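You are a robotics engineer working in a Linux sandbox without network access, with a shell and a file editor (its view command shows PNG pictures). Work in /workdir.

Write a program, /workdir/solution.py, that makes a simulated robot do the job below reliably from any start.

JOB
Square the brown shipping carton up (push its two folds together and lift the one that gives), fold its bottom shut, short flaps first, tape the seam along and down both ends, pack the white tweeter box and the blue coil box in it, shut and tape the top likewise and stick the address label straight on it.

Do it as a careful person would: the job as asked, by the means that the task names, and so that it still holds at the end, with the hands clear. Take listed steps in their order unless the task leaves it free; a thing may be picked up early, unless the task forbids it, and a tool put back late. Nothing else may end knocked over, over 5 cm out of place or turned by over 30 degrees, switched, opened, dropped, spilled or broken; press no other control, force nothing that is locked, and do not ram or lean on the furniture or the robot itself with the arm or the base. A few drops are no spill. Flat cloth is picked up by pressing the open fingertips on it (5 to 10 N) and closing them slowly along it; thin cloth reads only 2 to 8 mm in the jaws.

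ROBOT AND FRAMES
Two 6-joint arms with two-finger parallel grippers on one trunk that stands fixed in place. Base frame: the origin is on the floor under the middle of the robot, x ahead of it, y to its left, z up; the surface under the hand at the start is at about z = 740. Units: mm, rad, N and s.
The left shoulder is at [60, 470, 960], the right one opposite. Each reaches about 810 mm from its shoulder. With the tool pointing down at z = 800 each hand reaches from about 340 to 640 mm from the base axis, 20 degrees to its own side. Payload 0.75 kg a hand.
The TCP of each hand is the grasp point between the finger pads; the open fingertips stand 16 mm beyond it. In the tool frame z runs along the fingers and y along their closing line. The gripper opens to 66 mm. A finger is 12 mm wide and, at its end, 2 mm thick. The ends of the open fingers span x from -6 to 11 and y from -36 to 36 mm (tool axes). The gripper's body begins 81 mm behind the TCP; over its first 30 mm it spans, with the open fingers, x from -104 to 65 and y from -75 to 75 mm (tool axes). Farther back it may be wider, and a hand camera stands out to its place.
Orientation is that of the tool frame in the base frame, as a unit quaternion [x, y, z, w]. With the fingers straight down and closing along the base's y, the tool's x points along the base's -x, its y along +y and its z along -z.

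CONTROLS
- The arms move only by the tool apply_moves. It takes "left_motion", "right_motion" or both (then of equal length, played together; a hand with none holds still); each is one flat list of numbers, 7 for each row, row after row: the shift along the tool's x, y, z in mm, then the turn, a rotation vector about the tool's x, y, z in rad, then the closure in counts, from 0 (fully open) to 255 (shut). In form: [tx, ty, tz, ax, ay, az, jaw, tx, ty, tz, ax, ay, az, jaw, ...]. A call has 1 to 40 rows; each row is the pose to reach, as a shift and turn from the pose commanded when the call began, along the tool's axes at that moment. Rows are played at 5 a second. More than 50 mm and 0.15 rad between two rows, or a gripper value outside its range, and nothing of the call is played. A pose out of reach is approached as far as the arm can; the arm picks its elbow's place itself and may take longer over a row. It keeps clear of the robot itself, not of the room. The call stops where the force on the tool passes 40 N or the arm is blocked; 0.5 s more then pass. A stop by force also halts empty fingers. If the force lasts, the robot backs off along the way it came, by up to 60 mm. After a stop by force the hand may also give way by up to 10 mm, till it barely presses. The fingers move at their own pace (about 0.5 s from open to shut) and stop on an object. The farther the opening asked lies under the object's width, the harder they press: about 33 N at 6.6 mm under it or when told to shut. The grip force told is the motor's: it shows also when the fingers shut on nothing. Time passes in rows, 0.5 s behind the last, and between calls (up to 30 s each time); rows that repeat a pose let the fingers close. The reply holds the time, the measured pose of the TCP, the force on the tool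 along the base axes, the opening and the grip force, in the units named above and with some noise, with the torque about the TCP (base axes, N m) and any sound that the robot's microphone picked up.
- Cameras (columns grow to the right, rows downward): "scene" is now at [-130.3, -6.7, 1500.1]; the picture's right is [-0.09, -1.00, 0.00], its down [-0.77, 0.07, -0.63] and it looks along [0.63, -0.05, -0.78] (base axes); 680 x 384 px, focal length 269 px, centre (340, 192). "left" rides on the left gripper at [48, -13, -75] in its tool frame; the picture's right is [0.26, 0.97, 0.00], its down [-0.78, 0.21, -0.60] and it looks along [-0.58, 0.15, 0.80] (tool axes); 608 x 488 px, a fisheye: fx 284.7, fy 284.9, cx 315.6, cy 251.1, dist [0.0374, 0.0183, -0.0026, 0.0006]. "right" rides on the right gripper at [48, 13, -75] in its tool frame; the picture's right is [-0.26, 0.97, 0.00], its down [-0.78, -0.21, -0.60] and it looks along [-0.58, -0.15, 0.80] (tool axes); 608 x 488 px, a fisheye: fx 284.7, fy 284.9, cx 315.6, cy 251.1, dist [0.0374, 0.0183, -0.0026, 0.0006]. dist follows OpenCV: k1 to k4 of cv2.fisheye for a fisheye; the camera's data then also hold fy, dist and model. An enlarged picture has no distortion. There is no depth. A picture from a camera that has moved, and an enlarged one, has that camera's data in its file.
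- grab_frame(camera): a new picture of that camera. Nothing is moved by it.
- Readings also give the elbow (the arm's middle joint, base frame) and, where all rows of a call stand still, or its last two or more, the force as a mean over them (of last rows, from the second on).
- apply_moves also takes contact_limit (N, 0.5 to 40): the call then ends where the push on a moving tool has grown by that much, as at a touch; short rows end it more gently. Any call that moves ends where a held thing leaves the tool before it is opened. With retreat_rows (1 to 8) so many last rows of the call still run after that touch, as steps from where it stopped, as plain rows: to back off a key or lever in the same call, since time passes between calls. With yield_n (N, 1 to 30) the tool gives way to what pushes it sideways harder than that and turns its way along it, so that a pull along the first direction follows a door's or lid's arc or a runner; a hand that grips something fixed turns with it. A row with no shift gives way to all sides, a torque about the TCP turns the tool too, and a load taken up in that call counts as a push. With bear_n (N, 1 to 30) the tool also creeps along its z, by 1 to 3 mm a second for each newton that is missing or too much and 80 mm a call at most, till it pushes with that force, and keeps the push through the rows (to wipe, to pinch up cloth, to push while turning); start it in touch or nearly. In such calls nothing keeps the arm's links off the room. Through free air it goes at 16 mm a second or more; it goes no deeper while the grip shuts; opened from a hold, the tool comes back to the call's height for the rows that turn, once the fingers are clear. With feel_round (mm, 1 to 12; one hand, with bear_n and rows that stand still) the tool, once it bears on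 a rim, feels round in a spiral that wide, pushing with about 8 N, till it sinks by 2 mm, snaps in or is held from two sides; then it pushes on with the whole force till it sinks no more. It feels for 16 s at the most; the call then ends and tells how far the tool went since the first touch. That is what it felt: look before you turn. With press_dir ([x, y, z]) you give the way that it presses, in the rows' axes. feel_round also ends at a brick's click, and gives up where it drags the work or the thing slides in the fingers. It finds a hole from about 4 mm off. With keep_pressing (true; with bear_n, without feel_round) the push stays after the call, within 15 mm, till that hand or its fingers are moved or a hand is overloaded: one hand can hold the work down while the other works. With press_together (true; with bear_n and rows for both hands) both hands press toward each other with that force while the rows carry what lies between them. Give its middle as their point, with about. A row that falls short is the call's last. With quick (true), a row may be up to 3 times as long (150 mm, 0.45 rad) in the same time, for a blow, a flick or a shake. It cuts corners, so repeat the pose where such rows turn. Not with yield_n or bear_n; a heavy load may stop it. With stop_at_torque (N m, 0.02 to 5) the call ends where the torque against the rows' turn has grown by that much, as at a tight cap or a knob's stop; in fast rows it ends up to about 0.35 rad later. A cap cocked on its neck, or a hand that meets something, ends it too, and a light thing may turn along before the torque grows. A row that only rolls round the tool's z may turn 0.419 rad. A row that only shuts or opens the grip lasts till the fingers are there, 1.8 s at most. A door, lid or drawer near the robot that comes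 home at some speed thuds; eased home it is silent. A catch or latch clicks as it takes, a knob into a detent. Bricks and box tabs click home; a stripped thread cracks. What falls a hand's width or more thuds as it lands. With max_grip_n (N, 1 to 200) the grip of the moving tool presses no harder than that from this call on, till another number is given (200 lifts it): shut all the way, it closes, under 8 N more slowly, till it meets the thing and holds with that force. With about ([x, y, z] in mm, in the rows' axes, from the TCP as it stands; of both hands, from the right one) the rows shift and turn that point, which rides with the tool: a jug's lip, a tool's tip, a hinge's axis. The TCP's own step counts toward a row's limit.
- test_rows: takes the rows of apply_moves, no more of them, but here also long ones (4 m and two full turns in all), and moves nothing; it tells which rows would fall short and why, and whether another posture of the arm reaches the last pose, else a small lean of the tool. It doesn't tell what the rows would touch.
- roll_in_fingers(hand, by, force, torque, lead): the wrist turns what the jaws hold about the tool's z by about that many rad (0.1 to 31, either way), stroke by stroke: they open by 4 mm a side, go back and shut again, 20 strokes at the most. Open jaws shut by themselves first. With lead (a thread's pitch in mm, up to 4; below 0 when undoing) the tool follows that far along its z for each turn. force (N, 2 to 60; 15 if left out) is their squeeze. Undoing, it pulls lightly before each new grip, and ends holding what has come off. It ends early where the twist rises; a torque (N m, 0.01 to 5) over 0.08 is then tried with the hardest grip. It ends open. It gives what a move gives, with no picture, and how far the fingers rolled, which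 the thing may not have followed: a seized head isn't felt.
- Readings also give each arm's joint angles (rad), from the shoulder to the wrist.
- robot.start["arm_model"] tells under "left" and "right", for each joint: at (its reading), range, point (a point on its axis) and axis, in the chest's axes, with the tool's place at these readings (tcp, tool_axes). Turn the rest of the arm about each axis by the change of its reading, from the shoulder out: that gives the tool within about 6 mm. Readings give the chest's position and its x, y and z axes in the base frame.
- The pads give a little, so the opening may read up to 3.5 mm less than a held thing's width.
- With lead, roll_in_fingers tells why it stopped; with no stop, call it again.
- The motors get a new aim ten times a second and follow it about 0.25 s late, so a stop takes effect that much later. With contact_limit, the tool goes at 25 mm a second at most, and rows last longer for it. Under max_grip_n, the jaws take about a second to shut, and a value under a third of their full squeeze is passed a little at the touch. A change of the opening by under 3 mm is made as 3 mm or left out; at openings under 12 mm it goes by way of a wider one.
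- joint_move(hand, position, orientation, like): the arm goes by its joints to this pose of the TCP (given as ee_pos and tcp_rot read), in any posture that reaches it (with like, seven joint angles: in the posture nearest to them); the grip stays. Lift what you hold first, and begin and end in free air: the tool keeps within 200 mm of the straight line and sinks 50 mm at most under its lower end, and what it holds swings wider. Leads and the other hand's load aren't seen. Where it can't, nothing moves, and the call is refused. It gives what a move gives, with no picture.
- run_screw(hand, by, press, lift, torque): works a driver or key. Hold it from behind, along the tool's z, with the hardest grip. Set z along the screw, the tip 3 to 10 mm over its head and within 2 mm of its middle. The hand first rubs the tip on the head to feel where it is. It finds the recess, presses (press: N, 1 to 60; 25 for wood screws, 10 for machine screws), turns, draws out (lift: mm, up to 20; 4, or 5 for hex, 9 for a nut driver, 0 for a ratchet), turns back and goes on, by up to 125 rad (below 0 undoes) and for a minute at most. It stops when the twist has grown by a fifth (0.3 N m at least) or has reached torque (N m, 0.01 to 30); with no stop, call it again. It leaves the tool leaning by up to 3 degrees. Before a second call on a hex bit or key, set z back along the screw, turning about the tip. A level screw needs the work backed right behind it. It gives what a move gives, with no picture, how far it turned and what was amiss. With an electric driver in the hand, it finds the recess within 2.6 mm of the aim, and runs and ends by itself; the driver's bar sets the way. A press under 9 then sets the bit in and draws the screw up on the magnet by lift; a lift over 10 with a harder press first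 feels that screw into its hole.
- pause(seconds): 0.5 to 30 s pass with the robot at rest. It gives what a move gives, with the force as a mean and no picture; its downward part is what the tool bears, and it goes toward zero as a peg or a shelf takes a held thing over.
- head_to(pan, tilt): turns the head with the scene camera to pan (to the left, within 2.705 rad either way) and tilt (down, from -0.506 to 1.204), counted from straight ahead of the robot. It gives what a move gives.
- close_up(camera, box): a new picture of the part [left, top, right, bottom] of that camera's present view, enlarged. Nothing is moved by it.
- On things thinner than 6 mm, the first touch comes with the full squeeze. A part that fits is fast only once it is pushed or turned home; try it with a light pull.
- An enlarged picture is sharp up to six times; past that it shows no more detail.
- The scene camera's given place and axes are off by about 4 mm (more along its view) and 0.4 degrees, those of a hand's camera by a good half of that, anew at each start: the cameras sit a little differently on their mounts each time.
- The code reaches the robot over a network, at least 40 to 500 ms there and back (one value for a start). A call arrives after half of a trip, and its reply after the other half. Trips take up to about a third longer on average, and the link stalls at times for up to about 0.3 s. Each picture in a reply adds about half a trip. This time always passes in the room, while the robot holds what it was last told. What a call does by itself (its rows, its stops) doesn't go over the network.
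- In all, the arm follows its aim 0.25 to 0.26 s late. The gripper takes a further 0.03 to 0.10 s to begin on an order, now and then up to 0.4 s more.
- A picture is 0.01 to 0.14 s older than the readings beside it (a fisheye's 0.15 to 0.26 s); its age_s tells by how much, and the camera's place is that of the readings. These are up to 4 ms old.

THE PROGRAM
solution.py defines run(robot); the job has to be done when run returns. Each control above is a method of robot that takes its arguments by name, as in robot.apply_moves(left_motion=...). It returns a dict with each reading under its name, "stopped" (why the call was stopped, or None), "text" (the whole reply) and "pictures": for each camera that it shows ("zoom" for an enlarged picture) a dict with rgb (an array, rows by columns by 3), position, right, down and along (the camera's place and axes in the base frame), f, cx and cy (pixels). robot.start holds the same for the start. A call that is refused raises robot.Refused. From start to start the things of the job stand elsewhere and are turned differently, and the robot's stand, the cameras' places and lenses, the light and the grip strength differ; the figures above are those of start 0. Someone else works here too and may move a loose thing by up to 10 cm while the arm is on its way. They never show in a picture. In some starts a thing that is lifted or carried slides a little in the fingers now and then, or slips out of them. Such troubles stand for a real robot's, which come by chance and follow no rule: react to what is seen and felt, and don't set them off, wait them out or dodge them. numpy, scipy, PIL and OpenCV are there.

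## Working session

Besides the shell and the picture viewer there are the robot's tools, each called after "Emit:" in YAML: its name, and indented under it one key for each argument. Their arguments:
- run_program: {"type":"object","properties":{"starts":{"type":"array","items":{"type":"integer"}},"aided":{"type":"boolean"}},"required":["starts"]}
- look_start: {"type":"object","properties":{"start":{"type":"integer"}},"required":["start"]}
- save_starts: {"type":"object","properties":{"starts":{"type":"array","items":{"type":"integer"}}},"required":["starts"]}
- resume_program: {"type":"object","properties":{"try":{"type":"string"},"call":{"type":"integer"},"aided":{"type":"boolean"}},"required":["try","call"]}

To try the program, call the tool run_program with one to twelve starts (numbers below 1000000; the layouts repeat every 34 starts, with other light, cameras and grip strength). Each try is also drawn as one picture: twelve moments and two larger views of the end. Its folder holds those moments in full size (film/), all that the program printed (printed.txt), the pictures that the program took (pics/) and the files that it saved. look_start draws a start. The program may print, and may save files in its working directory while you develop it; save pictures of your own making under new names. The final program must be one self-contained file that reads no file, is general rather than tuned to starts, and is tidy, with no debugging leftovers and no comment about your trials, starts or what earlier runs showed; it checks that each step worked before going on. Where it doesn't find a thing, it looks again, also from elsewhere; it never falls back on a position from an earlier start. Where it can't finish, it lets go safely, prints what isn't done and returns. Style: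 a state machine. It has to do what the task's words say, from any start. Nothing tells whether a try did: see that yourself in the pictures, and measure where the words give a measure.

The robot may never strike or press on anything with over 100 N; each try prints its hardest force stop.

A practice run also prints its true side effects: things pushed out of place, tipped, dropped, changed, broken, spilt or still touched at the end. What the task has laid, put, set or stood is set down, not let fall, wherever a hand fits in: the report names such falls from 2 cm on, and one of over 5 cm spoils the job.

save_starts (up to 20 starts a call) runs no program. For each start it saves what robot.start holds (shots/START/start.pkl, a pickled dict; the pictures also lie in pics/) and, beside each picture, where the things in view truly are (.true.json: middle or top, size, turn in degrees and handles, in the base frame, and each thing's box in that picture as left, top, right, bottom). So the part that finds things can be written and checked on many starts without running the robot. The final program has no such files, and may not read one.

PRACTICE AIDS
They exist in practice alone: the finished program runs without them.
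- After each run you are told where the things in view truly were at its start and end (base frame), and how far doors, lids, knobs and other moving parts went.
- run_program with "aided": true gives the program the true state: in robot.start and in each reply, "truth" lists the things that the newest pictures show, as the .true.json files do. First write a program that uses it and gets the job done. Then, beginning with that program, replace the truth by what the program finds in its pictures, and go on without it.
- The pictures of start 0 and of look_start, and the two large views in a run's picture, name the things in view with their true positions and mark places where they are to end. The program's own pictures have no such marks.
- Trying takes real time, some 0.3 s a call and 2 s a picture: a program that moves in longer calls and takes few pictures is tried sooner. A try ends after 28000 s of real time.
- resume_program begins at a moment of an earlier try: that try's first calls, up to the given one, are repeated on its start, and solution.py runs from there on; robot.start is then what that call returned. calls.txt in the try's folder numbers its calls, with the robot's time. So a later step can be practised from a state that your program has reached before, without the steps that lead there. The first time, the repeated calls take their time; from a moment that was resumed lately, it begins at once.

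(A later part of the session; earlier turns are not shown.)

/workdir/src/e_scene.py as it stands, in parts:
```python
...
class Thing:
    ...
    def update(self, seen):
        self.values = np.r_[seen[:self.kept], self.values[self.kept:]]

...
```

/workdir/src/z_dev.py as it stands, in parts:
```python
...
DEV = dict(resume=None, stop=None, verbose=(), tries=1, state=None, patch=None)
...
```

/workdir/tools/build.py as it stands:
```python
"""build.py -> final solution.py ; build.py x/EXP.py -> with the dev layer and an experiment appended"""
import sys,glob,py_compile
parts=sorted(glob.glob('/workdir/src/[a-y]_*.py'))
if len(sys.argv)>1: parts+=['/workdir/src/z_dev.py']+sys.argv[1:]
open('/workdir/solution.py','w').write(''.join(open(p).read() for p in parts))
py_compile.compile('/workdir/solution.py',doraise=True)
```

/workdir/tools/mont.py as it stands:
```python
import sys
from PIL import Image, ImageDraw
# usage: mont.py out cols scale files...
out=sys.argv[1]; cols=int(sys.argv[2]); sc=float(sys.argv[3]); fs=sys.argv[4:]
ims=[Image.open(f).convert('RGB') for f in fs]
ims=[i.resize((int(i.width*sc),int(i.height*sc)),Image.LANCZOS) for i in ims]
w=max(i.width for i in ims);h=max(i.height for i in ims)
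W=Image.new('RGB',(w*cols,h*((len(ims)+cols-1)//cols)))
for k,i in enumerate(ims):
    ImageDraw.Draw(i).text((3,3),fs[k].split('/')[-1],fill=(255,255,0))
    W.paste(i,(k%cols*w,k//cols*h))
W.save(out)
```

```bash
cd /workdir; cat src/z_dev.py; cat x/full.py; sed -n 1,246p src/a_geometry.py
```

```text
# ---------------------------------------------------------------- development layer
import pickle, time, io, types, os
np.set_printoptions(precision=0, suppress=True, linewidth=200)
TRUTH = {}
DEV = dict(resume=None, stop=None, verbose=(), tries=1, state=None, patch=None)
G = globals(); lying_gun = resting_gun
def slim(p): return {**p, 'maps': {}}
def F(v): return ','.join('%.0f' % x for x in np.ravel(v))
LOG = []
def log(*a):
    line = ' '.join(str(x) for x in a); LOG.append(line)
    open('log.txt', 'a').write(line + '\n')
_call = Rig.call
def _counted(self, control, **kw):
    r = _call(self, control, **kw)
    self.calls = getattr(self, 'calls', 0) + 1
    if 'out of reach' in r.get('text', ''): log('  TEXT', self.calls, [l for l in r['text'].split('\n') if 'out of reach' in l])
    self.last = {k: v for k, v in r.items() if k.endswith('force') or k == 'clock'}
    if r.get('truth'):
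        for t in r['truth']: TRUTH[t['name'].replace('brown shipping carton', 'C').strip()] = t
    return r
Rig.call = _counted
class _P(pickle.Pickler):
    def persistent_id(s, o):
        if o is s.robot: return 'ROBOT'
        if isinstance(o, (type, types.FunctionType)) and G.get(getattr(o, '__name__', '')) is o: return o.__name__
class _U(pickle.Unpickler):
    def persistent_load(s, k): return s.robot if k == 'ROBOT' else G[k]
def save(job, name):
    if job.rig.view: job.rig.view = slim(job.rig.view)
    with open(name, 'wb') as f: p = _P(f); p.robot = job.rig.robot; p.dump(job)
def load(robot, name):
    with open(name, 'rb') as f: u = _U(f); u.robot = robot; return u.load()
def truth_line():
    T = TRUTH; s = ' '.join('%s%s=%.0f' % (k.split()[1][0], k.split()[2][0], t['now']) for k, t in sorted(T.items()) if 'now' in t and k[0] == 'C' and abs(t['now']) > 1.5)
    if 'C' in T: s += ' C %s y%.0f t%.0f' % (F(T['C']['centre']), T['C']['yaw'], T['C']['tilt'])
    if 'C inside' in T: s += ' I %s' % F(T['C inside']['top'])
    return s
_move = Rig.move
def peek(rig):
    TRUTH.clear(); c = JOB[0].things[CARTON]; rig.look(SCENE, c.corners + Z * 20); log('     T', rig.calls, truth_line())
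JOB = []
def _logged_move(self, plan, *a, **k):
    n = len(next(iter(plan.values())))
    if JOB[0].entering in DEV.get('trace', ()) and n > 1 and not a and type(self.robot).__name__ != 'Mock':
        for i in range(n): _logged_move(self, part(plan, i, i + 1), **k); peek(self)
        return
    try: _move(self, plan, *a, **k)
    except Trouble as e: log('  !', self.calls, str(e)[:110]); raise
    finally:
        if not getattr(self, 'quiet', 0):
            log('  m', self.calls, *['%s %s lag %s g%.0f F%s' % (h[0], F(self.arms[h].pose.place + self.arms[h].pose.axes @ TIP), F(self.arms[h].lag), self.arms[h].gap, F(self.last.get(h + '_ft_force', 0))) for h in plan])
Rig.move = _logged_move
_advance = Rig.advance
def _logged_advance(self, hand, *a, **k):
    self.quiet = 1
    try: r = _advance(self, hand, *a, **k)
    finally: self.quiet = 0
    log('  adv', self.calls, r, *['%s %s lag %s F%s' % (h[0], F(self.arms[h].pose.place + self.arms[h].pose.axes @ TIP), F(self.arms[h].lag), F(self.last.get(h + '_ft_force', 0))) for h in (hand, k.get('against')) if h])
    return r
Rig.advance = _logged_advance
_match = Scene.match
def _logged_match(self, thing, pictures, *a):
    f = _match(self, thing, pictures, *a); name = [k for k, t in self.things.items() if t is thing]
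    log('  see', self.rig.calls, name[0][:6] if name else '', F(f.values), '%.2f/%d' % (f.share, f.count), truth_line() if name == [CARTON] else ''); TRUTH.clear()
    save_fit(self, thing, pictures, f)
    return f
def save_fit(self, thing, pictures, f):
    with open('fit%d.pkl' % self.rig.calls, 'wb') as o:
        p = _P(o); p.robot = self.rig.robot; p.dump((thing, [{**slim(q), 'rgb': cv2.imencode('.png', q['rgb'])[1]} for q in pictures], self.in_front(thing), f))
Scene.match = _logged_match
_measure = Scene.measure
def _logged_measure(self, hand, held, solids_at):
    G['fit'] = (lambda *a, **k: FITS.append((a, _fit(*a, **k))) or FITS[-1][1])
    try: held = _measure(self, hand, held, solids_at); return held
    finally:
        G['fit'] = _fit; aim, h = self.rig.arms[hand].aim, held; A = aim.axes @ h.axes; r = aim.place + aim.axes @ h.place; (a, f) = FITS.pop()
        s = '  %s %d %.2f/%d in %s at %s lean %.0f side %.0f' % (solids_at.__name__, self.rig.calls, f.share, f.count, F(h.place), F(r), np.degrees(np.arccos(-A[2, 0])), np.degrees(np.arcsin(A[2, 2 if hand == RIGHT else 1])))
        g = TRUTH.get('red tape gun') if hand == RIGHT else None
        if g: s += ' err %s' % F(r + A @ vec(-141.5, 50.5, 0) - g['centre'])
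        if hand == LEFT: g = TRUTH.get('address label', {}); s += ' az %.1f T %s %s %s' % (wrap(azimuth(A[:, 1]), 180), g.get('centre'), g.get('yaw'), g.get('tilt'))
        log(s); solids, pics = a[0](f.values)
        with open('held%d.pkl' % self.rig.calls, 'wb') as o:
            p = _P(o); p.robot = self.rig.robot; p.dump((solids, [{**slim(q), 'rgb': cv2.imencode('.png', q['rgb'])[1]} for q in pics], a[3], f))
_fit, FITS = fit, []
Scene.measure = _logged_measure
class Halt(BaseException): pass
_let_go = Job.let_go
def _counted_let_go(self):
    import sys, traceback
    if not isinstance(sys.exc_info()[1], Trouble): print('BUG', traceback.format_exc()[-600:])
    _let_go(self); DEV['tries'] -= 1
    if DEV['tries'] <= 0: raise Halt
Job.let_go = _counted_let_go
def _wrap(name):
    f = getattr(Job, name)
    @functools.wraps(f)
    def state(self):
        self.entered = getattr(self, 'entered', 0) + 1
        key = '%s%s' % (name, '' if self.on_flaps else '2'); n = self.rig.calls = getattr(self.rig, 'calls', 0)
        self.entering = name; save(self, 'm%d.pkl' % n)
        log('STATE', key, n, 't=%.0f' % getattr(self.rig, 'last', {}).get('clock', 0)); print(key, n, end=' | ')
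        if DEV['stop'] and key in DEV['stop'] and self.entered > self.first: raise Halt
        return f(self)
    setattr(Job, name, state)
def states():
    import re
    return [k for k in 'survey make_room lay_out push_open take_fold raise_fold find_carton overbend stand_up fold_short fold_long hold_flaps take_gun tape check_tape lay_over pack take_label lay_label press_label tidy_up find_gun topple_gun fetch_gun'.split() + DEV.get('more', []) if hasattr(Job, k)]
def mock_up(robot):
    V, edges = pickle.load(open('/workdir/scratch/layouts.pkl', 'rb'))[robot.number]
    M = {CARTON: flat_carton, PARTS_TRAY: tray, 'white': functools.partial(box, 'white'), 'blue': functools.partial(box, 'blue'), TAPE_GUN: resting_gun, FEEDER: feeder}
    def survey(self): self.things.update({k: Thing(m, V[k]) for k, m in M.items()}); self.front, self.left, self.back = edges
    def soft(ok, what):
        if not ok and any(w in what for w in ('no room', 'reach', 'cannot follow', 'free way', 'come to its')): raise Trouble(what)
    Scene.survey = survey; Scene.calibrate = lambda s: None; Scene.glance = lambda s, *a, **k: True; G['check'] = soft
    def adv(self, hand, way, distance, *a, **k):
        d = 22 if k.get('against') else min(14, distance) if distance < 60 else 40
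        self.shift(hand, way * d); return d
    Rig.advance = adv; Scene.measure = lambda s, hand, held, m: held; G['save'] = lambda *a: None
    for k, v in DEV.get('mock', {}).items(): setattr(Job, k, v)
_wrapped = []
def run(robot):
    open('log.txt', 'w')
    if not _wrapped: _wrapped.extend(_wrap(k) for k in states())
    if (type(robot).__name__ == 'Mock'): mock_up(robot)
    if DEV['resume'] and not (type(robot).__name__ == 'Mock'):
        job = load(robot, '/workdir/runs/' + DEV['resume'] + '.pkl'); job.entered -= 1
        for arm in job.arms.values():
            arm.read(robot.start)
            if not hasattr(arm, 'play'): arm.play, arm.trim = vec((0.12, 1.1, 0.38, 0.1, 0.2, 0.18), (0, -0.5, -0.1, 0, -0.1, 0)), np.zeros((2, 6))
        if not hasattr(job, 'stroked'):
            job.stroked, job.way_down = False, None
            for k, t in job.things.items():
                t.kept = 4 if getattr(t.model, 'func', 0) is lying_carton else 3
                if getattr(t.model, 'func', 0) is standing_carton: t.values, t.spread = np.delete(t.values, 3), np.delete(t.spread, 3)
                if t.model is shut_carton: t.values, t.spread = t.values[:3], t.spread[:3]
            if job.gun_home is None: job.gun_home = job.things[TAPE_GUN].values.copy()
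            if job.held_gun: job.way_down = gun_plan(job.gun_home)[RIGHT][::-1]
        state = getattr(job, DEV['state'] or job.entering)
    else: job = Job(robot); state = job.survey
    JOB[:] = [job]
    job.first = getattr(job, 'entered', 0) + 1
    if DEV['patch']: DEV['patch'](job)
    try: job.run(state)
    except Halt: pass
    print('calls', job.rig.calls)
DEV.update(tries=5)
"""Square, fold, tape, pack, shut and label a shipping carton with two arms.

The job is a state machine (class Job, at the end of the file). Things are found by fitting simple solid
models to the pictures; the same fit calibrates the arms and the cameras. Lengths are in mm, and angles
are in degrees except for joint angles and rotation vectors.
"""
import collections
import contextlib
import functools
import itertools
import re
from collections import namedtuple

import cv2
import numpy as np
from scipy.ndimage import map_coordinates
from scipy.spatial.transform import Rotation

# ---------------------------------------------------------------- geometry

X, Y, Z = np.eye(3)
LEFT, RIGHT = HANDS = 'left', 'right'
TABLE = 740.0


class Trouble(Exception):
    """A step did not go as planned."""


def check(condition, complaint):
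    if not condition:
        raise Trouble(complaint)


def vec(*values):
    return np.array(values, float)


def norm(v):
    return float(np.linalg.norm(v))


def unit(v):
    return np.asarray(v, float) / norm(v)


def at(point, z):
    """The point's place on the table, at height z."""
    return vec(point[0], point[1], z)


def matrix(rotvec):
    return cv2.Rodrigues(np.asarray(rotvec, float))[0]


def rotvec(rotation):
    return Rotation.from_matrix(rotation).as_rotvec()


def turn(axis, angle):
    return matrix(unit(axis) * np.radians(angle))


def sin(angle):
    return np.sin(np.radians(angle))


def cos(angle):
    return np.cos(np.radians(angle))


def heading(angle):
    return vec(cos(angle), sin(angle), 0)


def azimuth(v):
    return float(np.degrees(np.arctan2(v[1], v[0])))


def wrap(angle, period=360):
    return (angle + period / 2) % period - period / 2


def ramp(x, low, high):
    return np.clip((x - low) / (high - low), 0, 1)


def tool(toward, tilt=0.0, roll=0.0):
    """Fingers that lean from straight down toward an azimuth; at roll 0 they close across the lean."""
    return turn(Z, toward) @ turn(Y, -tilt) @ np.diag([-1.0, 1, -1]) @ turn(Z, roll)


def flush(toward, tilt, wall):
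    """A leaning tool, rolled so that the edges of its fingertips lie along the wall with the normal `wall`."""
    axes = tool(toward, tilt)
    edge = unit(np.cross(axes[:, 2], wall))
    return np.stack([edge, np.cross(axes[:, 2], edge), axes[:, 2]], 1)


Pose = namedtuple('Pose', 'place axes gap', defaults=[None])
OPEN = 66.0
TIP = vec(0, 0, 16)


def put(point, axes, gap=None, on=TIP):
    """The pose that brings the tool's point `on` to `point`."""
    return Pose(point - axes @ on, axes, gap)


def shifted(pose, by, gap=None):
    return Pose(pose.place + by, pose.axes, pose.gap if gap is None else gap)


def between(a, b, share):
    return Pose(a.place + (b.place - a.place) * share, a.axes @ matrix(rotvec(a.axes.T @ b.axes) * share), b.gap)


class Frame:
    """A thing's axes on the table, from [x, y, yaw, ...]: u along it, v across it."""

    def __init__(self, values):
        self.middle, self.yaw = at(values, TABLE), values[2]
        self.u, self.v = heading(self.yaw), heading(self.yaw + 90)

    def __call__(self, along, across=0.0, up=0.0):
        return self.middle + self.u * along + self.v * across + Z * up


def apart(a, b):
    """How far two [x, y, yaw, ...] differ; a degree counts as 3 mm."""
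    return norm((a[:3] - b[:3]) * vec(1, 1, 3))


def steps(a, b, length, angle):
    """How many steps of at most this length and angle (rad) lead from pose a to pose b."""
    return int(np.ceil(max(norm(b.place - a.place) / length, norm(rotvec(a.axes.T @ b.axes)) / angle, 1e-6)))


# ---------------------------------------------------------------- arm kinematics

SHOULDER = {LEFT: vec(60, 470, 960), RIGHT: vec(60, -470, 960)}
MIRROR = {LEFT: -1, RIGHT: 1}
UPPER_ARM, FOREARM, HAND = vec(59.55, 0, 300), 300.0, 199.7
# The joint ranges, narrowed to keep off the stretched elbow and the straight wrist.
LOWEST = np.radians([-170, -100, 35, -173, 9, -173])
HIGHEST = np.radians([170, 69, 172, 173, 124, 173])
PLATFORM = vec(180, 0, 833)
# Points on the gripper, in tool axes: a finger from its pad outward, the rail, the cameras and the wrist.
FINGER = vec((2, 2, 16), (-14, 13, -10), (11, 13, -10), (-29, 23, -40), (24, 23, -40))
BODY = vec(*itertools.product((-40, 27), (-76, -38, 0, 38, 76), (-72, -102)),
           *itertools.product((-115, -78), (-22, 22), (-90, -135)), (62, -15, -70), (62, 15, -70),
           *itertools.product((-30, 30), (-30, 30), (-150, -200)))


def about_z(a):
    c, s = np.cos(a), np.sin(a)
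    return np.array([[c, -s, 0], [s, c, 0], [0, 0, 1]])


def about_y(a):
    c, s = np.cos(a), np.sin(a)
    return np.array([[c, 0, s], [0, 1, 0], [-s, 0, c]])


def forward(hand, q):
    s = MIRROR[hand]
    upper = about_z(s * q[0]) @ about_y(q[1])
    fore = upper @ about_y(q[2])
    axes = fore @ about_z(s * q[3]) @ about_y(q[4]) @ about_z(s * q[5])
    return Pose(SHOULDER[hand] + upper @ UPPER_ARM + fore[:, 2] * FOREARM + axes[:, 2] * HAND, axes)


def wrist(hand, pose):
    return pose.place - pose.axes[:, 2] * HAND - SHOULDER[hand]


def inverse(hand, pose):
    """Joint angles for the pose; out of reach, the elbow's angle comes out beyond its range."""
    s, w = MIRROR[hand], wrist(hand, pose)
    upper, bend = norm(UPPER_ARM), np.arctan2(UPPER_ARM[0], UPPER_ARM[2])
    c = (w @ w - upper ** 2 - FOREARM ** 2) / (2 * upper * FOREARM)
    elbow = np.arccos(np.clip(c, -1, 1)) - max(c - 1, 0) * 5
    swing = np.arctan2(w[1], w[0])
    lift = np.arctan2(np.hypot(w[0], w[1]), w[2]) - np.arctan2(FOREARM * np.sin(elbow), upper + FOREARM * np.cos(elbow))
    m = (about_z(swing) @ about_y(lift + elbow)).T @ pose.axes
    return vec(s * swing, lift - bend, elbow + bend, s * np.arctan2(m[1, 2], m[0, 2]),
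               np.arccos(np.clip(m[2, 2], -1, 1)), s * np.arctan2(m[2, 1], -m[2, 0]))


def hull(pose):
    """The gripper's outermost points."""
    finger = FINGER + Y * (OPEN if pose.gap is None else pose.gap) / 2
    return pose.place + np.vstack([finger, finger * vec(1, -1, 1), BODY]) @ pose.axes.T


def room(hand, pose):
    """The room, in degrees or steps of 3 mm, that is left to the joints' ends and to the robot's own body."""
    q, w, points = inverse(hand, pose), wrist(hand, pose), hull(pose)
    joints = np.degrees(min((q - LOWEST).min(), (HIGHEST - q).min()))
    platform = np.maximum(points[:, 0] - PLATFORM[0], points[:, 2] - PLATFORM[2]).min() - 5
    return min(joints, (np.hypot(w[0], w[1]) - 175) / 3, platform / 3)


def filled(poses):
    """The poses, with more of them between."""
    path = poses[:1]
    for a, b in zip(poses, poses[1:]):
        n = steps(a, b, 40, 0.2)
        path += [between(a, b, k / n) for k in range(1, n + 1)]
    return path


def ease(plan):
    """The least room along a plan, which gives each hand a list of poses; below 0 it can't be played."""
    least = np.inf
    for hand, poses in plan.items():
        path = filled(poses)
        jump = np.abs(np.diff([inverse(hand, p) for p in path + path[-1:]], axis=0)).max()
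        least = min(least, min(room(hand, p) for p in path), 100 * (1.2 - jump))
    return least


def best(options, rating, enough=8.0):
    """The first option that is rated well enough, else the best one; with its rating."""
    found = (-np.inf, None)
    for option in options:
        found = max(found, (rating(option), option), key=lambda rated: rated[0])
        if found[0] >= enough:
            break
    return found


def choose(options, rating, what, enough=8.0):
    rated, option = best(options, rating, enough)
    check(rated > 0, f'there is no room to {what}')
    return option


def least(ratings):
    """The lowest of the ratings; those after a bad one are not worked out."""
    lowest = np.inf
    for rating in ratings:
        lowest = min(lowest, rating)
        if lowest < 0:
            break
    return lowest
```

```bash
cd /workdir; grep -n -A40 'STATE lay_over' runs/112_start57/log.txt | cut -c1-220 | head -60; for s in 54 55 60 63; do echo $s; grep -A14 'STATE lay_over' runs/112_start$s/log.txt | cut -c1-200; done; cat > x/t57.py <<'E'
DEV.update(resume='112_start57/m388', trace=['lay_over'], stop=['stand_up2'], tries=1)
E
python3 tools/build.py x/t57.py
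```

```text
253:STATE lay_over 388 t=0
254-  see 389 carton 361,-162,-94,90,90,90,90 0.88/130 bb=90 bw=88 fb=90 lb=90 lw=92 rb=90 rw=92 C 440,-160,866 y86 t90 I 363,-155,911
255-  see 390 carton 361,-162,-94,90,90,90,90 0.88/130 bb=90 bw=88 fb=90 lb=90 lw=92 rb=90 rw=92 C 440,-160,866 y86 t90 I 363,-155,911
256-  m 391 l 308,-20,936 lag -2,1,-6 g0 F-2,1,2
257-  m 392 r 288,-293,941 lag -1,2,-1 g0 F12,2,0
258-  see 395 carton 362,-163,-95,90,90,93,94 0.66/229 bb=90 bw=88 fb=90 lb=90 lw=92 rb=90 rw=92 C 440,-160,866 y86 t90 I 363,-155,911
259-  m 396 l 312,-28,869 lag 2,3,-3 g0 F1,2,5 r 294,-285,873 lag 3,1,1 g0 F2,-2,8
260-  m 397 l 310,-31,871 lag -0,-0,-1 g0 F-4,11,6 r 292,-285,871 lag 1,0,-0 g0 F8,0,-3
261-  m 398 l 309,-45,871 lag -0,1,-1 g0 F-3,14,4
262-  adv 405 21.0 r 297,-270,872 lag 4,-6,0 F-11,-19,4 l 317,-42,872 lag 8,3,-0 F-1,13,7
263-  m 407 l 405,-25,937 lag -2,-2,0 g0 F-4,2,-9 r 409,-291,934 lag 2,1,-3 g0 F-2,0,-9
264-  m 408 l 241,231,1021 lag 1,1,-3 g0 F9,-9,3
265-  m 409 r 297,-741,1043 lag -3,-1,-1 g0 F4,-4,-4
266-  see 410 carton 506,-52,-119,90 0.09/17 bb=90 bt=2 bw=88 fb=90 lb=90 lw=92 rb=90 rw=92 C 391,-637,907 y83 t108 I 305,-626,926
267-STATE find_carton2 410 t=0
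268-  see 412 carton 610,82,-148,0,0,0,0 0.18/24 bb=90 bt=2 bw=88 fb=90 lb=90 lw=92 rb=90 rw=92 I 305,-626,926
269-  see 413 carton 595,32,-130,90 0.05/9 bb=90 bt=2 bw=88 fb=90 lb=90 lw=92 rb=90 rw=92 I 305,-626,926
270-  see 414 carton 552,41,-97,90,90,90,90 0.00/0 bb=90 bt=2 bw=88 fb=90 lb=90 lw=92 rb=90 rw=92 I 305,-626,926
271-STATE find_carton2 414 t=0
272-  see 416 carton 610,36,-179,0,0,3,3 0.12/16 bb=90 bt=2 bw=88 fb=90 lb=90 lw=92 rb=90 rw=92 I 305,-626,926
273-  see 417 carton 609,27,-173,89 0.06/8 bb=90 bt=2 bw=88 fb=90 lb=90 lw=92 rb=90 rw=92 I 305,-626,926
274-  see 418 carton 606,40,-178,90,90,90,90 0.10/15 bb=90 bt=2 bw=88 fb=90 lb=90 lw=92 rb=90 rw=92 I 305,-626,926
275-STATE find_carton2 418 t=0
276-  see 420 carton 605,48,-172,0,0,0,0 0.09/13 bb=90 bt=2 bw=88 fb=90 lb=90 lw=92 rb=90 rw=92 I 305,-626,926
277-  see 421 carton 611,-15,-169,90 0.00/0 bb=90 bt=2 bw=88 fb=90 lb=90 lw=92 rb=90 rw=92 I 305,-626,926
278-  see 422 carton 600,43,-176,90,90,90,90 0.07/12 bb=90 bt=2 bw=88 fb=90 lb=90 lw=92 rb=90 rw=92 I 305,-626,926
279-STATE find_carton2 422 t=0
280-  see 424 carton 594,37,-179,0,0,3,1 0.07/12 bb=90 bt=2 bw=88 fb=90 lb=90 lw=92 rb=90 rw=92 I 305,-626,926
281-  see 425 carton 614,25,-171,96 0.10/12 bb=90 bt=2 bw=88 fb=90 lb=90 lw=92 rb=90 rw=92 I 305,-626,926
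282-  see 426 carton 593,38,-180,90,90,90,90 0.07/12 bb=90 bt=2 bw=88 fb=90 lb=90 lw=92 rb=90 rw=92 I 305,-626,926
54
STATE lay_over 434 t=0
  see 435 carton 362,-165,-101,90,90,90,91 0.91/123 bb=90 bw=89 fb=90 lb=91 lw=91 rb=92 rw=91 C 442,-181,866 y79 t90 I 367,-165,911
  see 436 carton 362,-165,-101,90,90,90,92 0.90/114 bb=90 bw=89 fb=90 lb=91 lw=91 rb=92 rw=91 C 442,-181,866 y79 t90 I 367,-165,911
  m 437 l 389,-30,936 lag -0,-1,1 g0 F1,-2,6
  m 438 r 333,-299,936 lag -3,1,1 g0 F2,-1,3
  see 441 carton 363,-165,-101,90,90,90,93 0.82/239 bb=90 bw=89 fb=90 lb=91 lw=91 rb=92 rw=91 C 442,-181,866 y79 t90 I 367,-165,911
  m 442 l 388,-39,861 lag 0,1,1 g0 F3,-2,6 r 339,-291,863 lag 0,-0,3 g0 F1,-2,6
  m 443 r 337,-291,859 lag -1,-0,-1 g0 F-5,-0,4
  m 444 r 337,-290,859 lag -1,0,-1 g0 F-9,-5,4
  m 445 l 384,-53,859 lag -0,1,-1 g0 F-14,16,1
  adv 453 24.0 r 342,-272,857 lag -1,-5,-3 F-12,-13,4 l 389,-50,858 lag 4,4,-2 F-6,12,2
  m 454 l 351,-62,859 lag -2,-1,-1 g0 F13,-19,-4 r 341,-310,859 lag -3,1,-1 g0 F5,3,-9
  m 455 l 351,-53,932 lag -2,0,-3 g0 F1,-2,-8 r 340,-318,933 lag -4,0,-2 g0 F0,2,-10
  see 456 carton 348,-184,-94,90,90,90,90 0.98/166 bb=90 bw=89 fb=90 lb=91 lw=91 rb=92 rw=91 C 429,-190,866 y86 t90 I 352,-185,911
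  see 457 carton 348,-184,-94,90,90,90,90 0.98/166 bb=90 bw=89 fb=90 lb=91 lw=91 rb=92 rw=91 C 429,-190,866 y86 t90 I 352,-185,911
55
STATE lay_over 421 t=0
  see 422 carton 362,-157,-94,90,90,90,95 0.88/105 bb=90 bw=89 fb=90 lb=90 lw=91 rb=90 rw=91 C 439,-159,866 y86 t90 I 363,-154,911
  see 423 carton 362,-157,-94,90,90,90,95 0.89/106 bb=90 bw=89 fb=90 lb=90 lw=91 rb=90 rw=91 C 439,-159,866 y86 t90 I 363,-154,911
  m 424 l 310,-16,939 lag -0,-0,-3 g0 F-2,4,2
  m 425 r 292,-288,942 lag 0,1,-0 g0 F11,1,-1
  see 428 carton 362,-157,-94,90,90,92,92 0.76/224 bb=90 bw=89 fb=90 lb=90 lw=91 rb=90 rw=91 C 439,-159,866 y86 t90 I 363,-154,911
  m 429 l 310,-26,872 lag -0,-1,-1 g0 F0,2,4 r 296,-279,875 lag 2,1,3 g0 F2,-2,7
  m 430 r 294,-279,871 lag 1,1,-1 g0 F1,1,6
  m 431 l 309,-26,871 lag -1,-1,-1 g0 F3,-4,-1
  m 432 l 309,-26,871 lag -1,-0,-1 g0 F0,-4,-6 r 290,-280,869 lag -3,0,-3 g0 F12,4,-4
  m 433 l 310,-39,872 lag 1,1,-0 g0 F-2,11,3
  adv 439 18.0 r 301,-267,874 lag 6,-5,2 F-11,-16,6 l 315,-37,872 lag 6,2,0 F-0,10,6
  m 441 l 404,-26,936 lag -2,-3,-1 g0 F1,-0,-8 r 407,-293,939 lag 1,1,2 g0 F-0,-0,-8
  m 442 l 239,229,1022 lag -1,-1,-2 g0 F7,-9,2
  m 443 r 301,-741,1042 lag 1,-1,-2 g0 F3,-2,-5
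60
STATE lay_over 382 t=0
  see 383 carton 362,-157,-93,90,90,90,91 0.99/129 bb=90 bw=90 fb=90 lb=90 lw=90 rb=90 rw=90 C 436,-161,866 y87 t90 I 359,-158,911
  see 384 carton 362,-157,-93,90,90,90,90 0.99/129 bb=90 bw=90 fb=90 lb=90 lw=90 rb=90 rw=90 C 436,-161,866 y87 t90 I 359,-158,911
  m 385 l 306,-18,942 lag -1,-1,0 g0 F1,-3,5
  m 386 r 294,-290,942 lag -0,1,-0 g0 F10,1,-2
  see 389 carton 362,-157,-93,90,90,90,93 0.95/277 bb=90 bw=90 fb=90 lb=90 lw=90 rb=90 rw=90 C 436,-161,866 y87 t90 I 359,-158,911
  m 390 l 308,-28,872 lag 1,-1,0 g0 F0,-0,4 r 297,-281,873 lag 2,1,1 g0 F2,-2,6
  m 391 l 307,-27,871 lag -0,-0,-1 g0 F4,-11,-6 r 294,-280,872 lag -1,2,-0 g0 F2,-2,6
  m 392 l 307,-26,870 lag -0,0,-2 g0 F3,-8,-8 r 296,-281,873 lag 1,1,1 g0 F-11,-1,-0
  m 393 l 307,-26,870 lag -0,0,-2 g0 F2,-10,-6 r 296,-282,872 lag 1,-0,0 g0 F2,1,5
  m 394 l 309,-43,875 lag 2,-2,3 g0 F-3,13,4
  adv 400 18.0 r 297,-271,870 lag 1,-7,-2 F-9,-18,6 l 316,-40,874 lag 9,1,2 F-2,12,5
  m 402 l 405,-26,940 lag -1,-3,3 g0 F-2,-0,-8 r 406,-297,937 lag -1,-3,0 g0 F0,0,-7
  m 403 l 241,229,1024 lag 1,-1,-0 g0 F8,-9,2
  m 404 r 298,-740,1041 lag -1,-0,-3 g0 F2,-2,-4
63
STATE lay_over 418 t=0
  see 419 carton 368,-156,-99,90,90,90,95 0.90/116 bb=90 bw=91 fb=90 lb=90 lw=89 rb=90 rw=89 C 442,-174,866 y80 t90 I 367,-161,911
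  see 420 carton 368,-156,-99,90,90,90,95 0.89/115 bb=90 bw=91 fb=90 lb=90 lw=89 rb=90 rw=89 C 442,-174,866 y80 t90 I 367,-161,911
  m 421 l 390,-20,933 lag -0,0,-2 g0 F0,-1,4
  m 422 r 344,-291,935 lag -1,1,-0 g0 F0,-0,4
  see 425 carton 368,-157,-99,90,90,89,90 0.93/260 bb=90 bw=91 fb=90 lb=90 lw=89 rb=90 rw=89 C 442,-174,866 y80 t90 I 367,-161,911
  m 426 l 389,-31,859 lag 0,0,-1 g0 F-1,2,5 r 349,-283,862 lag 2,0,2 g0 F3,-0,6
  m 427 r 348,-283,860 lag 1,0,-0 g0 F3,-2,6
  m 428 l 386,-46,859 lag -0,-0,-1 g0 F-12,16,1
  adv 435 21.0 r 356,-266,861 lag 5,-4,1 F-10,-13,2 l 391,-41,858 lag 5,4,-2 F-9,18,2
  m 436 l 352,-62,853 lag -0,-0,-7 g0 F12,-19,-4 r 340,-311,858 lag -3,2,-2 g0 F12,3,-7
  m 437 l 353,-54,929 lag -0,-1,-6 g0 F5,-6,-5 r 344,-322,934 lag 0,-0,-1 g0 F-1,2,-9
  see 438 carton 348,-184,-94,90,90,90,95 0.99/168 bb=90 bw=91 fb=90 lb=90 lw=89 rb=90 rw=89 C 424,-193,866 y86 t90 I 347,-188,911
  see 439 carton 348,-184,-94,90,90,90,95 0.94/165 bb=90 bw=91 fb=90 lb=90 lw=89 rb=90 rw=89 C 424,-193,866 y86 t90 I 347,-188,911
  m 440 l 297,-42,936 lag 1,-0,-6 g0 F4,-13,-4
```

Emit:
resume_program:
  try: "112_start57"
  call: 388
  aided: true

```text
start 57: the program ran to its end; ended at 1097 s after 39 calls; force stops 0; side effects: ship tray was pushed out of place; picture: runs/113_start57/film.png
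truly, at the start (base frame, mm): brown shipping carton middle [374.0, -306.0, 742.0], turned -80.0 degrees; white tweeter box middle [300.0, -64.0, 769.0], turned 1.0 degrees; brown shipping carton inside top [330.0, -313.0, 818.0], turned -80.0 degrees; blue coil box middle [390.0, -60.0, 765.0], turned 5.0 degrees; address label middle [527.0, 36.0, 815.0], turned -88.0 degrees; orange parts tray middle [345.0, -62.0, 746.0], turned 3.0 degrees; brown shipping carton back bottom flap middle [311.0, -469.0, 751.0], turned to 0.0 degrees (shut 90.0, open 0.0); brown shipping carton back wall middle [399.0, -454.0, 751.0], turned to 178.0 degrees (shut 90.0, open 0.0); label feeder middle [553.0, 37.0, 777.0], turned -88.0 degrees; brown shipping carton back top flap middle [487.0, -439.0, 751.0], turned to 0.0 degrees (shut 90.0, open 0.0); brown shipping carton front bottom flap middle [286.0, -321.0, 742.0], turned to 0.0 degrees (shut 90.0, open 0.0); brown shipping carton left wall middle [368.0, -271.0, 748.0], turned to 2.0 degrees (shut 90.0, open 0.0); brown shipping carton left bottom flap middle [284.0, -285.0, 748.0], turned to 0.0 degrees (shut 90.0, open 0.0); brown shipping carton left top flap middle [452.0, -257.0, 748.0], turned to 0.0 degrees (shut 90.0, open 0.0); brown shipping carton front top flap middle [462.0, -291.0, 742.0], turned to 0.0 degrees (shut 90.0, open 0.0); red tape gun middle [483.0, -671.0, 769.0], turned 10.0 degrees
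truly, at the end (base frame, mm): brown shipping carton middle [387.0, -133.0, 742.0], turned 85.0 degrees; white tweeter box middle [297.0, 77.0, 769.0], turned 2.0 degrees; blue coil box middle [386.0, 83.0, 765.0], turned 5.0 degrees; address label middle [527.0, 36.0, 815.0], turned -88.0 degrees; brown shipping carton right top flap middle [312.0, -18.0, 819.0], turned to -0.0 degrees (shut 90.0, open 0.0); orange parts tray middle [342.0, 80.0, 746.0], turned 4.0 degrees; red tape gun middle [486.0, -672.0, 769.0], turned 11.0 degrees; brown shipping carton right wall middle [397.0, -25.0, 819.0], turned to 92.4 degrees (shut 90.0, open 0.0); brown shipping carton back top flap middle [298.0, -132.0, 895.0], turned to -0.1 degrees (shut 90.0, open 0.0); brown shipping carton right bottom flap middle [440.0, -67.0, 817.0], turned to 89.9 degrees (shut 90.0, open 0.0); brown shipping carton back wall middle [387.0, -140.0, 895.0], turned to 87.6 degrees (shut 90.0, open 0.0); lid middle [-130.0, -730.0, 973.0], turned 90.0 degrees; label feeder middle [553.0, 37.0, 777.0], turned -88.0 degrees
truly, parts that move: brown shipping carton back bottom flap turns from 90 (shut) to 0 (open) degrees: 0 at the start, -29.8 to 90.3 on the way, 90.3 at the end; brown shipping carton back wall turns from 90 (shut) to 0 (open) degrees: 178 at the start, 45 to 178 on the way, 87.6 at the end; brown shipping carton back top flap turns from 90 (shut) to 0 (open) degrees: 0 at the start, -0.7 to 3 on the way, -0.1 at the end; brown shipping carton front bottom flap turns from 90 (shut) to 0 (open) degrees: 0 at the start, -0.5 to 90.3 on the way, 90 at the end; brown shipping carton left wall turns from 90 (shut) to 0 (open) degrees: 2 at the start, 2 to 135 on the way, 92.4 at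 the end; brown shipping carton left bottom flap turns from 90 (shut) to 0 (open) degrees: 0 at the start, 0 to 153.9 on the way, 89.9 at the end; brown shipping carton left top flap turns from 90 (shut) to 0 (open) degrees: 0 at the start, 0 to 0 on the way, 0 at the end; brown shipping carton front top flap turns from 90 (shut) to 0 (open) degrees: 0 at the start, -1.6 to 3.2 on the way, 1 at the end
lay_over 388 | stand_up2 427 | calls 427
```

```bash
cd /workdir; cut -c1-200 runs/113_start57/log.txt | grep -v '^  m' | head -60; grep '^  m' runs/113_start57/log.txt | cut -c1-160
```

```text
STATE lay_over 388 t=0
  see 389 carton 361,-162,-94,90,90,90,90 0.88/130 bb=90 bw=88 fb=90 lb=90 lw=92 rb=90 rw=92 C 440,-160,866 y86 t90 I 363,-155,911
  see 390 carton 361,-162,-94,90,90,90,90 0.88/130 bb=90 bw=88 fb=90 lb=90 lw=92 rb=90 rw=92 C 440,-160,866 y86 t90 I 363,-155,911
  see 395 carton 361,-163,-95,90,90,93,94 0.67/233 bb=90 bw=88 fb=90 lb=90 lw=92 rb=90 rw=92 C 440,-160,866 y86 t90 I 363,-155,911
  adv 406 18.0 r 297,-272,874 lag 5,-5,2 F-12,-18,4 l 314,-44,872 lag 5,2,-0 F-1,11,5
     T 408 bb=90 bw=88 fb=90 lb=90 lw=92 rb=90 rw=92 C 445,-161,867 y85 t83 I 374,-154,920
     T 410 bb=90 bw=88 fb=90 lb=90 lw=92 rb=90 rw=92 C 446,-162,863 y86 t73 I 387,-156,928
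     T 412 bb=90 bw=88 fb=90 lb=90 lw=92 rb=90 rw=92 I 407,-160,921
     T 414 bb=90 bw=88 fb=90 ft=2 lb=90 lw=92 rb=90 rw=92 C 403,-147,776 y89 t16 I 424,-150,862
     T 416 bb=90 bw=88 fb=90 lb=90 lw=92 rb=90 rw=92 C 388,-143,742 y89 t0 I 432,-144,818
     T 418 bb=90 bw=88 fb=90 lb=90 lw=92 rb=90 rw=92 C 388,-143,742 y89 t0 I 432,-144,818
     T 420 bb=90 bw=88 fb=90 lb=90 lw=92 rb=90 rw=92 C 390,-146,743 y89 t2 I 437,-147,819
     T 422 bb=90 bw=88 fb=90 lb=90 lw=92 rb=90 rw=92 C 389,-145,749 y88 t4 I 434,-142,825
     T 424 bb=90 bw=88 fb=90 lb=90 lw=92 rb=90 rw=92 C 387,-133,742 y85 t0 I 432,-137,818
  see 427 carton 386,-137,-95,89 0.99/148 bb=90 bw=88 fb=90 lb=90 lw=92 rb=90 rw=92 C 387,-133,742 y85 t0 I 432,-137,818
STATE stand_up2 427 t=0
  m 391 l 310,-19,937 lag -0,1,-5 g0 F-1,-3,5
  m 392 r 289,-293,942 lag -1,2,-0 g0 F10,1,-0
  m 396 l 312,-28,869 lag 2,4,-3 g0 F-1,6,5 r 293,-285,872 lag 2,0,-0 g0 F2,-2,8
  m 397 l 310,-31,871 lag -0,-0,-1 g0 F-3,13,4 r 291,-285,870 lag -0,0,-2 g0 F11,2,-2
  m 398 r 289,-284,871 lag -2,2,-1 g0 F10,3,-7
  m 399 r 289,-285,872 lag -2,1,0 g0 F8,4,-8
  m 400 l 308,-46,872 lag -1,-1,0 g0 F-3,14,4
  m 407 l 316,-42,883 lag 4,4,-9 g0 F-1,5,-7 r 297,-271,891 lag 1,-2,-1 g0 F-1,-3,-12
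  m 409 l 322,-44,904 lag 2,4,-8 g0 F0,5,-8 r 307,-273,913 lag 2,-3,1 g0 F-12,-3,-2
  m 411 l 338,-47,929 lag 2,2,-2 g0 F-10,18,-2 r 327,-276,933 lag 2,-4,1 g0 F-14,-4,0
  m 413 l 358,-48,937 lag 1,3,-2 g0 F-13,19,-4 r 351,-277,940 lag 3,-3,1 g0 F-15,-3,-1
  m 415 l 376,-51,933 lag -1,-0,-0 g0 F-19,20,-3 r 374,-276,938 lag 1,-2,4 g0 F-16,-1,1
  m 417 l 396,-50,914 lag 0,-1,-1 g0 F-21,20,-3 r 394,-275,920 lag 2,-2,4 g0 F-17,-2,2
  m 419 l 408,-53,902 lag 1,-5,27 g0 F0,2,20 r 409,-271,877 lag 2,-1,3 g0 F-16,-2,4
  m 421 l 403,-42,901 lag -4,-10,27 g0 F13,-18,12 r 407,-286,877 lag 0,0,3 g0 F18,3,-8
  m 423 l 404,-25,935 lag -2,-1,-2 g0 F-2,0,-8 r 409,-295,940 lag 2,-1,4 g0 F-2,0,-9
  m 425 l 243,231,1020 lag 3,1,-4 g0 F9,-10,3
  m 426 r 300,-741,1041 lag -0,-1,-3 g0 F-0,-2,-7
```

View /workdir/runs/112_start57/film.png

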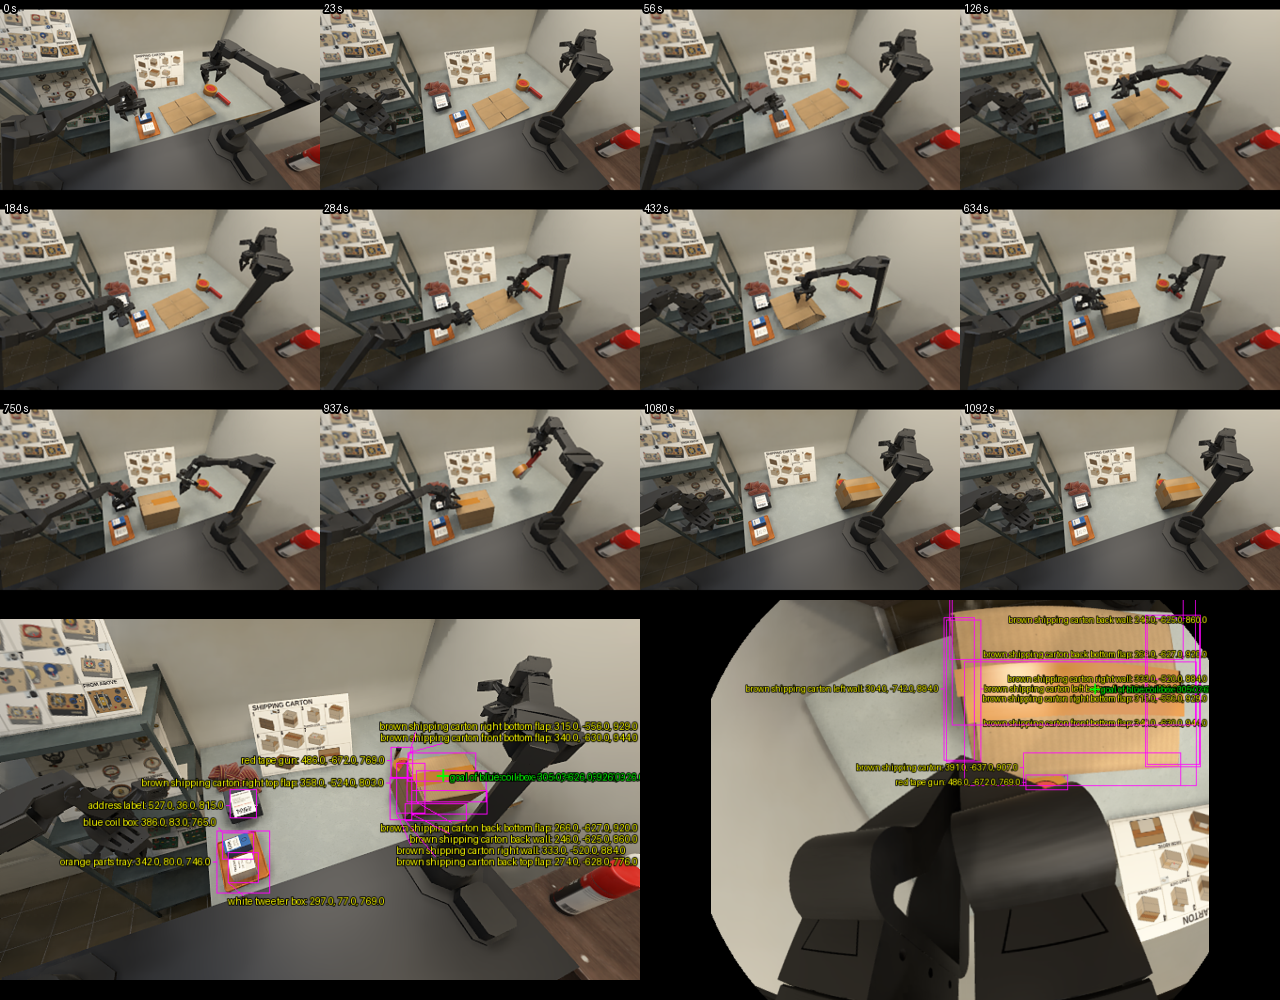

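```bash
cd /workdir; ls runs/112_start57/pics | tail -32 | tr '\n' ' '; sed -n 225,253p runs/112_start57/log.txt | cut -c1-170; sed -n 404,412p runs/112_start57/calls.txt | cut -c1-300
```

```text
461_scene.json 461_scene.png 462_zoom.json 462_zoom.png 463_zoom.json 463_zoom.png 464_zoom.json 464_zoom.png 465_scene.json 465_scene.png 466_zoom.json 466_zoom.png 467_zoom.json 467_zoom.png 468_zoom.json 468_zoom.png 469_scene.json 469_scene.png 470_zoom.json 470_zoom.png 471_zoom.json 471_zoom.png 472_zoom.json 472_zoom.png 473_scene.json 473_scene.png 474_zoom.json 474_zoom.png 475_zoom.json 475_zoom.png 476_zoom.json 476_zoom.png   m 352 r 393,-706,838 lag -1,-1,-4 g66 F2,-2,5
  see 354 tape g 395,-707,10 0.79/93 
  see 355 carton 361,-163,-94,90,90,90,88 0.87/112 bb=90 bw=88 fb=90 lb=90 lw=92 rb=90 rw=92 C 440,-161,866 y86 t90 I 364,-156,911
  m 356 r 396,-705,766 lag 2,3,-1 g66 F2,-2,6
  m 357 r 396,-704,766 lag 1,3,-1 g66 F5,-3,-9
  m 358 r 395,-705,766 lag 0,2,-1 g66 F9,-6,-9
  m 359 r 394,-704,766 lag -0,3,-1 g66 F9,-6,-8
  m 360 r 397,-705,753 lag 2,2,1 g66 F4,-2,6
  m 361 r 396,-704,752 lag 1,3,-0 g22 F3,-2,6
  m 363 r 432,-566,1109 lag -2,-4,-5 g22 F2,-1,-12
STATE tape 363 t=939
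  gun 365 0.79/56 in -37,-38,252 at 516,-585,888 lean 23 side 22 err -4,-1,0
  m 367 r 376,-219,1192 lag 4,-4,-3 g22 F-19,-8,-22
  gun 369 0.79/56 in -52,-44,244 at 378,-152,966 lean 24 side 2 err -4,-0,3
  m 370 r 371,-202,1178 lag 4,-4,-3 g22 F-3,-2,-2
  gun 372 0.81/57 in -53,-45,244 at 364,-144,949 lean 22 side 0 err -2,-1,2
  m 374 r 338,-533,992 lag -1,-0,-3 g22 F-8,10,-3
  gun 376 0.63/43 in -44,-43,247 at 340,-305,922 lean 80 side -0 err -4,-1,2
  m 377 r 344,-529,980 lag -0,-1,-1 g22 F2,-3,1
  gun 379 0.61/39 in -46,-38,246 at 352,-301,911 lean 81 side -0 err -3,-2,2
  m 380 r 342,-512,1139 lag -3,-5,-2 g23 F2,-2,-12
  m 382 r 391,-709,765 lag 1,-4,13 g22 F-17,9,25
  m 383 r 391,-708,766 lag 1,-3,14 g66 F-4,3,-1
  m 384 r 389,-704,842 lag -1,1,-0 g66 F-1,0,-9
  m 385 l 368,-86,986 lag 1,-1,-2 g60 F-1,3,-8
STATE check_tape 385 t=1008
  see 386 carton 361,-163,-94,90,90,90,91 0.88/114 bb=90 bw=88 fb=90 lb=90 lw=92 rb=90 rw=92 C 440,-160,866 y86 t90 I 363,-155,911
  m 387 r 343,-379,995 lag -1,-3,2 g66 F10,2,0
STATE lay_over 388 t=0
404 1053.0 s apply_moves
405 1054.3 s apply_moves
406 1063.3 s apply_moves
407 1064.8 s apply_moves
408 1071.5 s apply_moves
409 1078.9 s apply_moves
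410 1079.3 s close_up
411 1080.1 s grab_frame
412 1080.8 s close_up
```

```bash
cd /workdir; ls runs/112_start57/pics/*right.png | tail -3; f=$(ls runs/112_start57/pics/*right.png | tail -2); g=$(ls runs/112_start57/pics/*left.png | tail -1); z=$(ls runs/112_start57/pics/*zoom.png | tail -14 | head -1); echo $z; python3 tools/mont.py scratch/m.png 2 1 $f $g $z
```

```text
runs/112_start57/pics/427_right.png
runs/112_start57/pics/437_right.png
runs/112_start57/pics/444_right.png
runs/112_start57/pics/442_zoom.png
```

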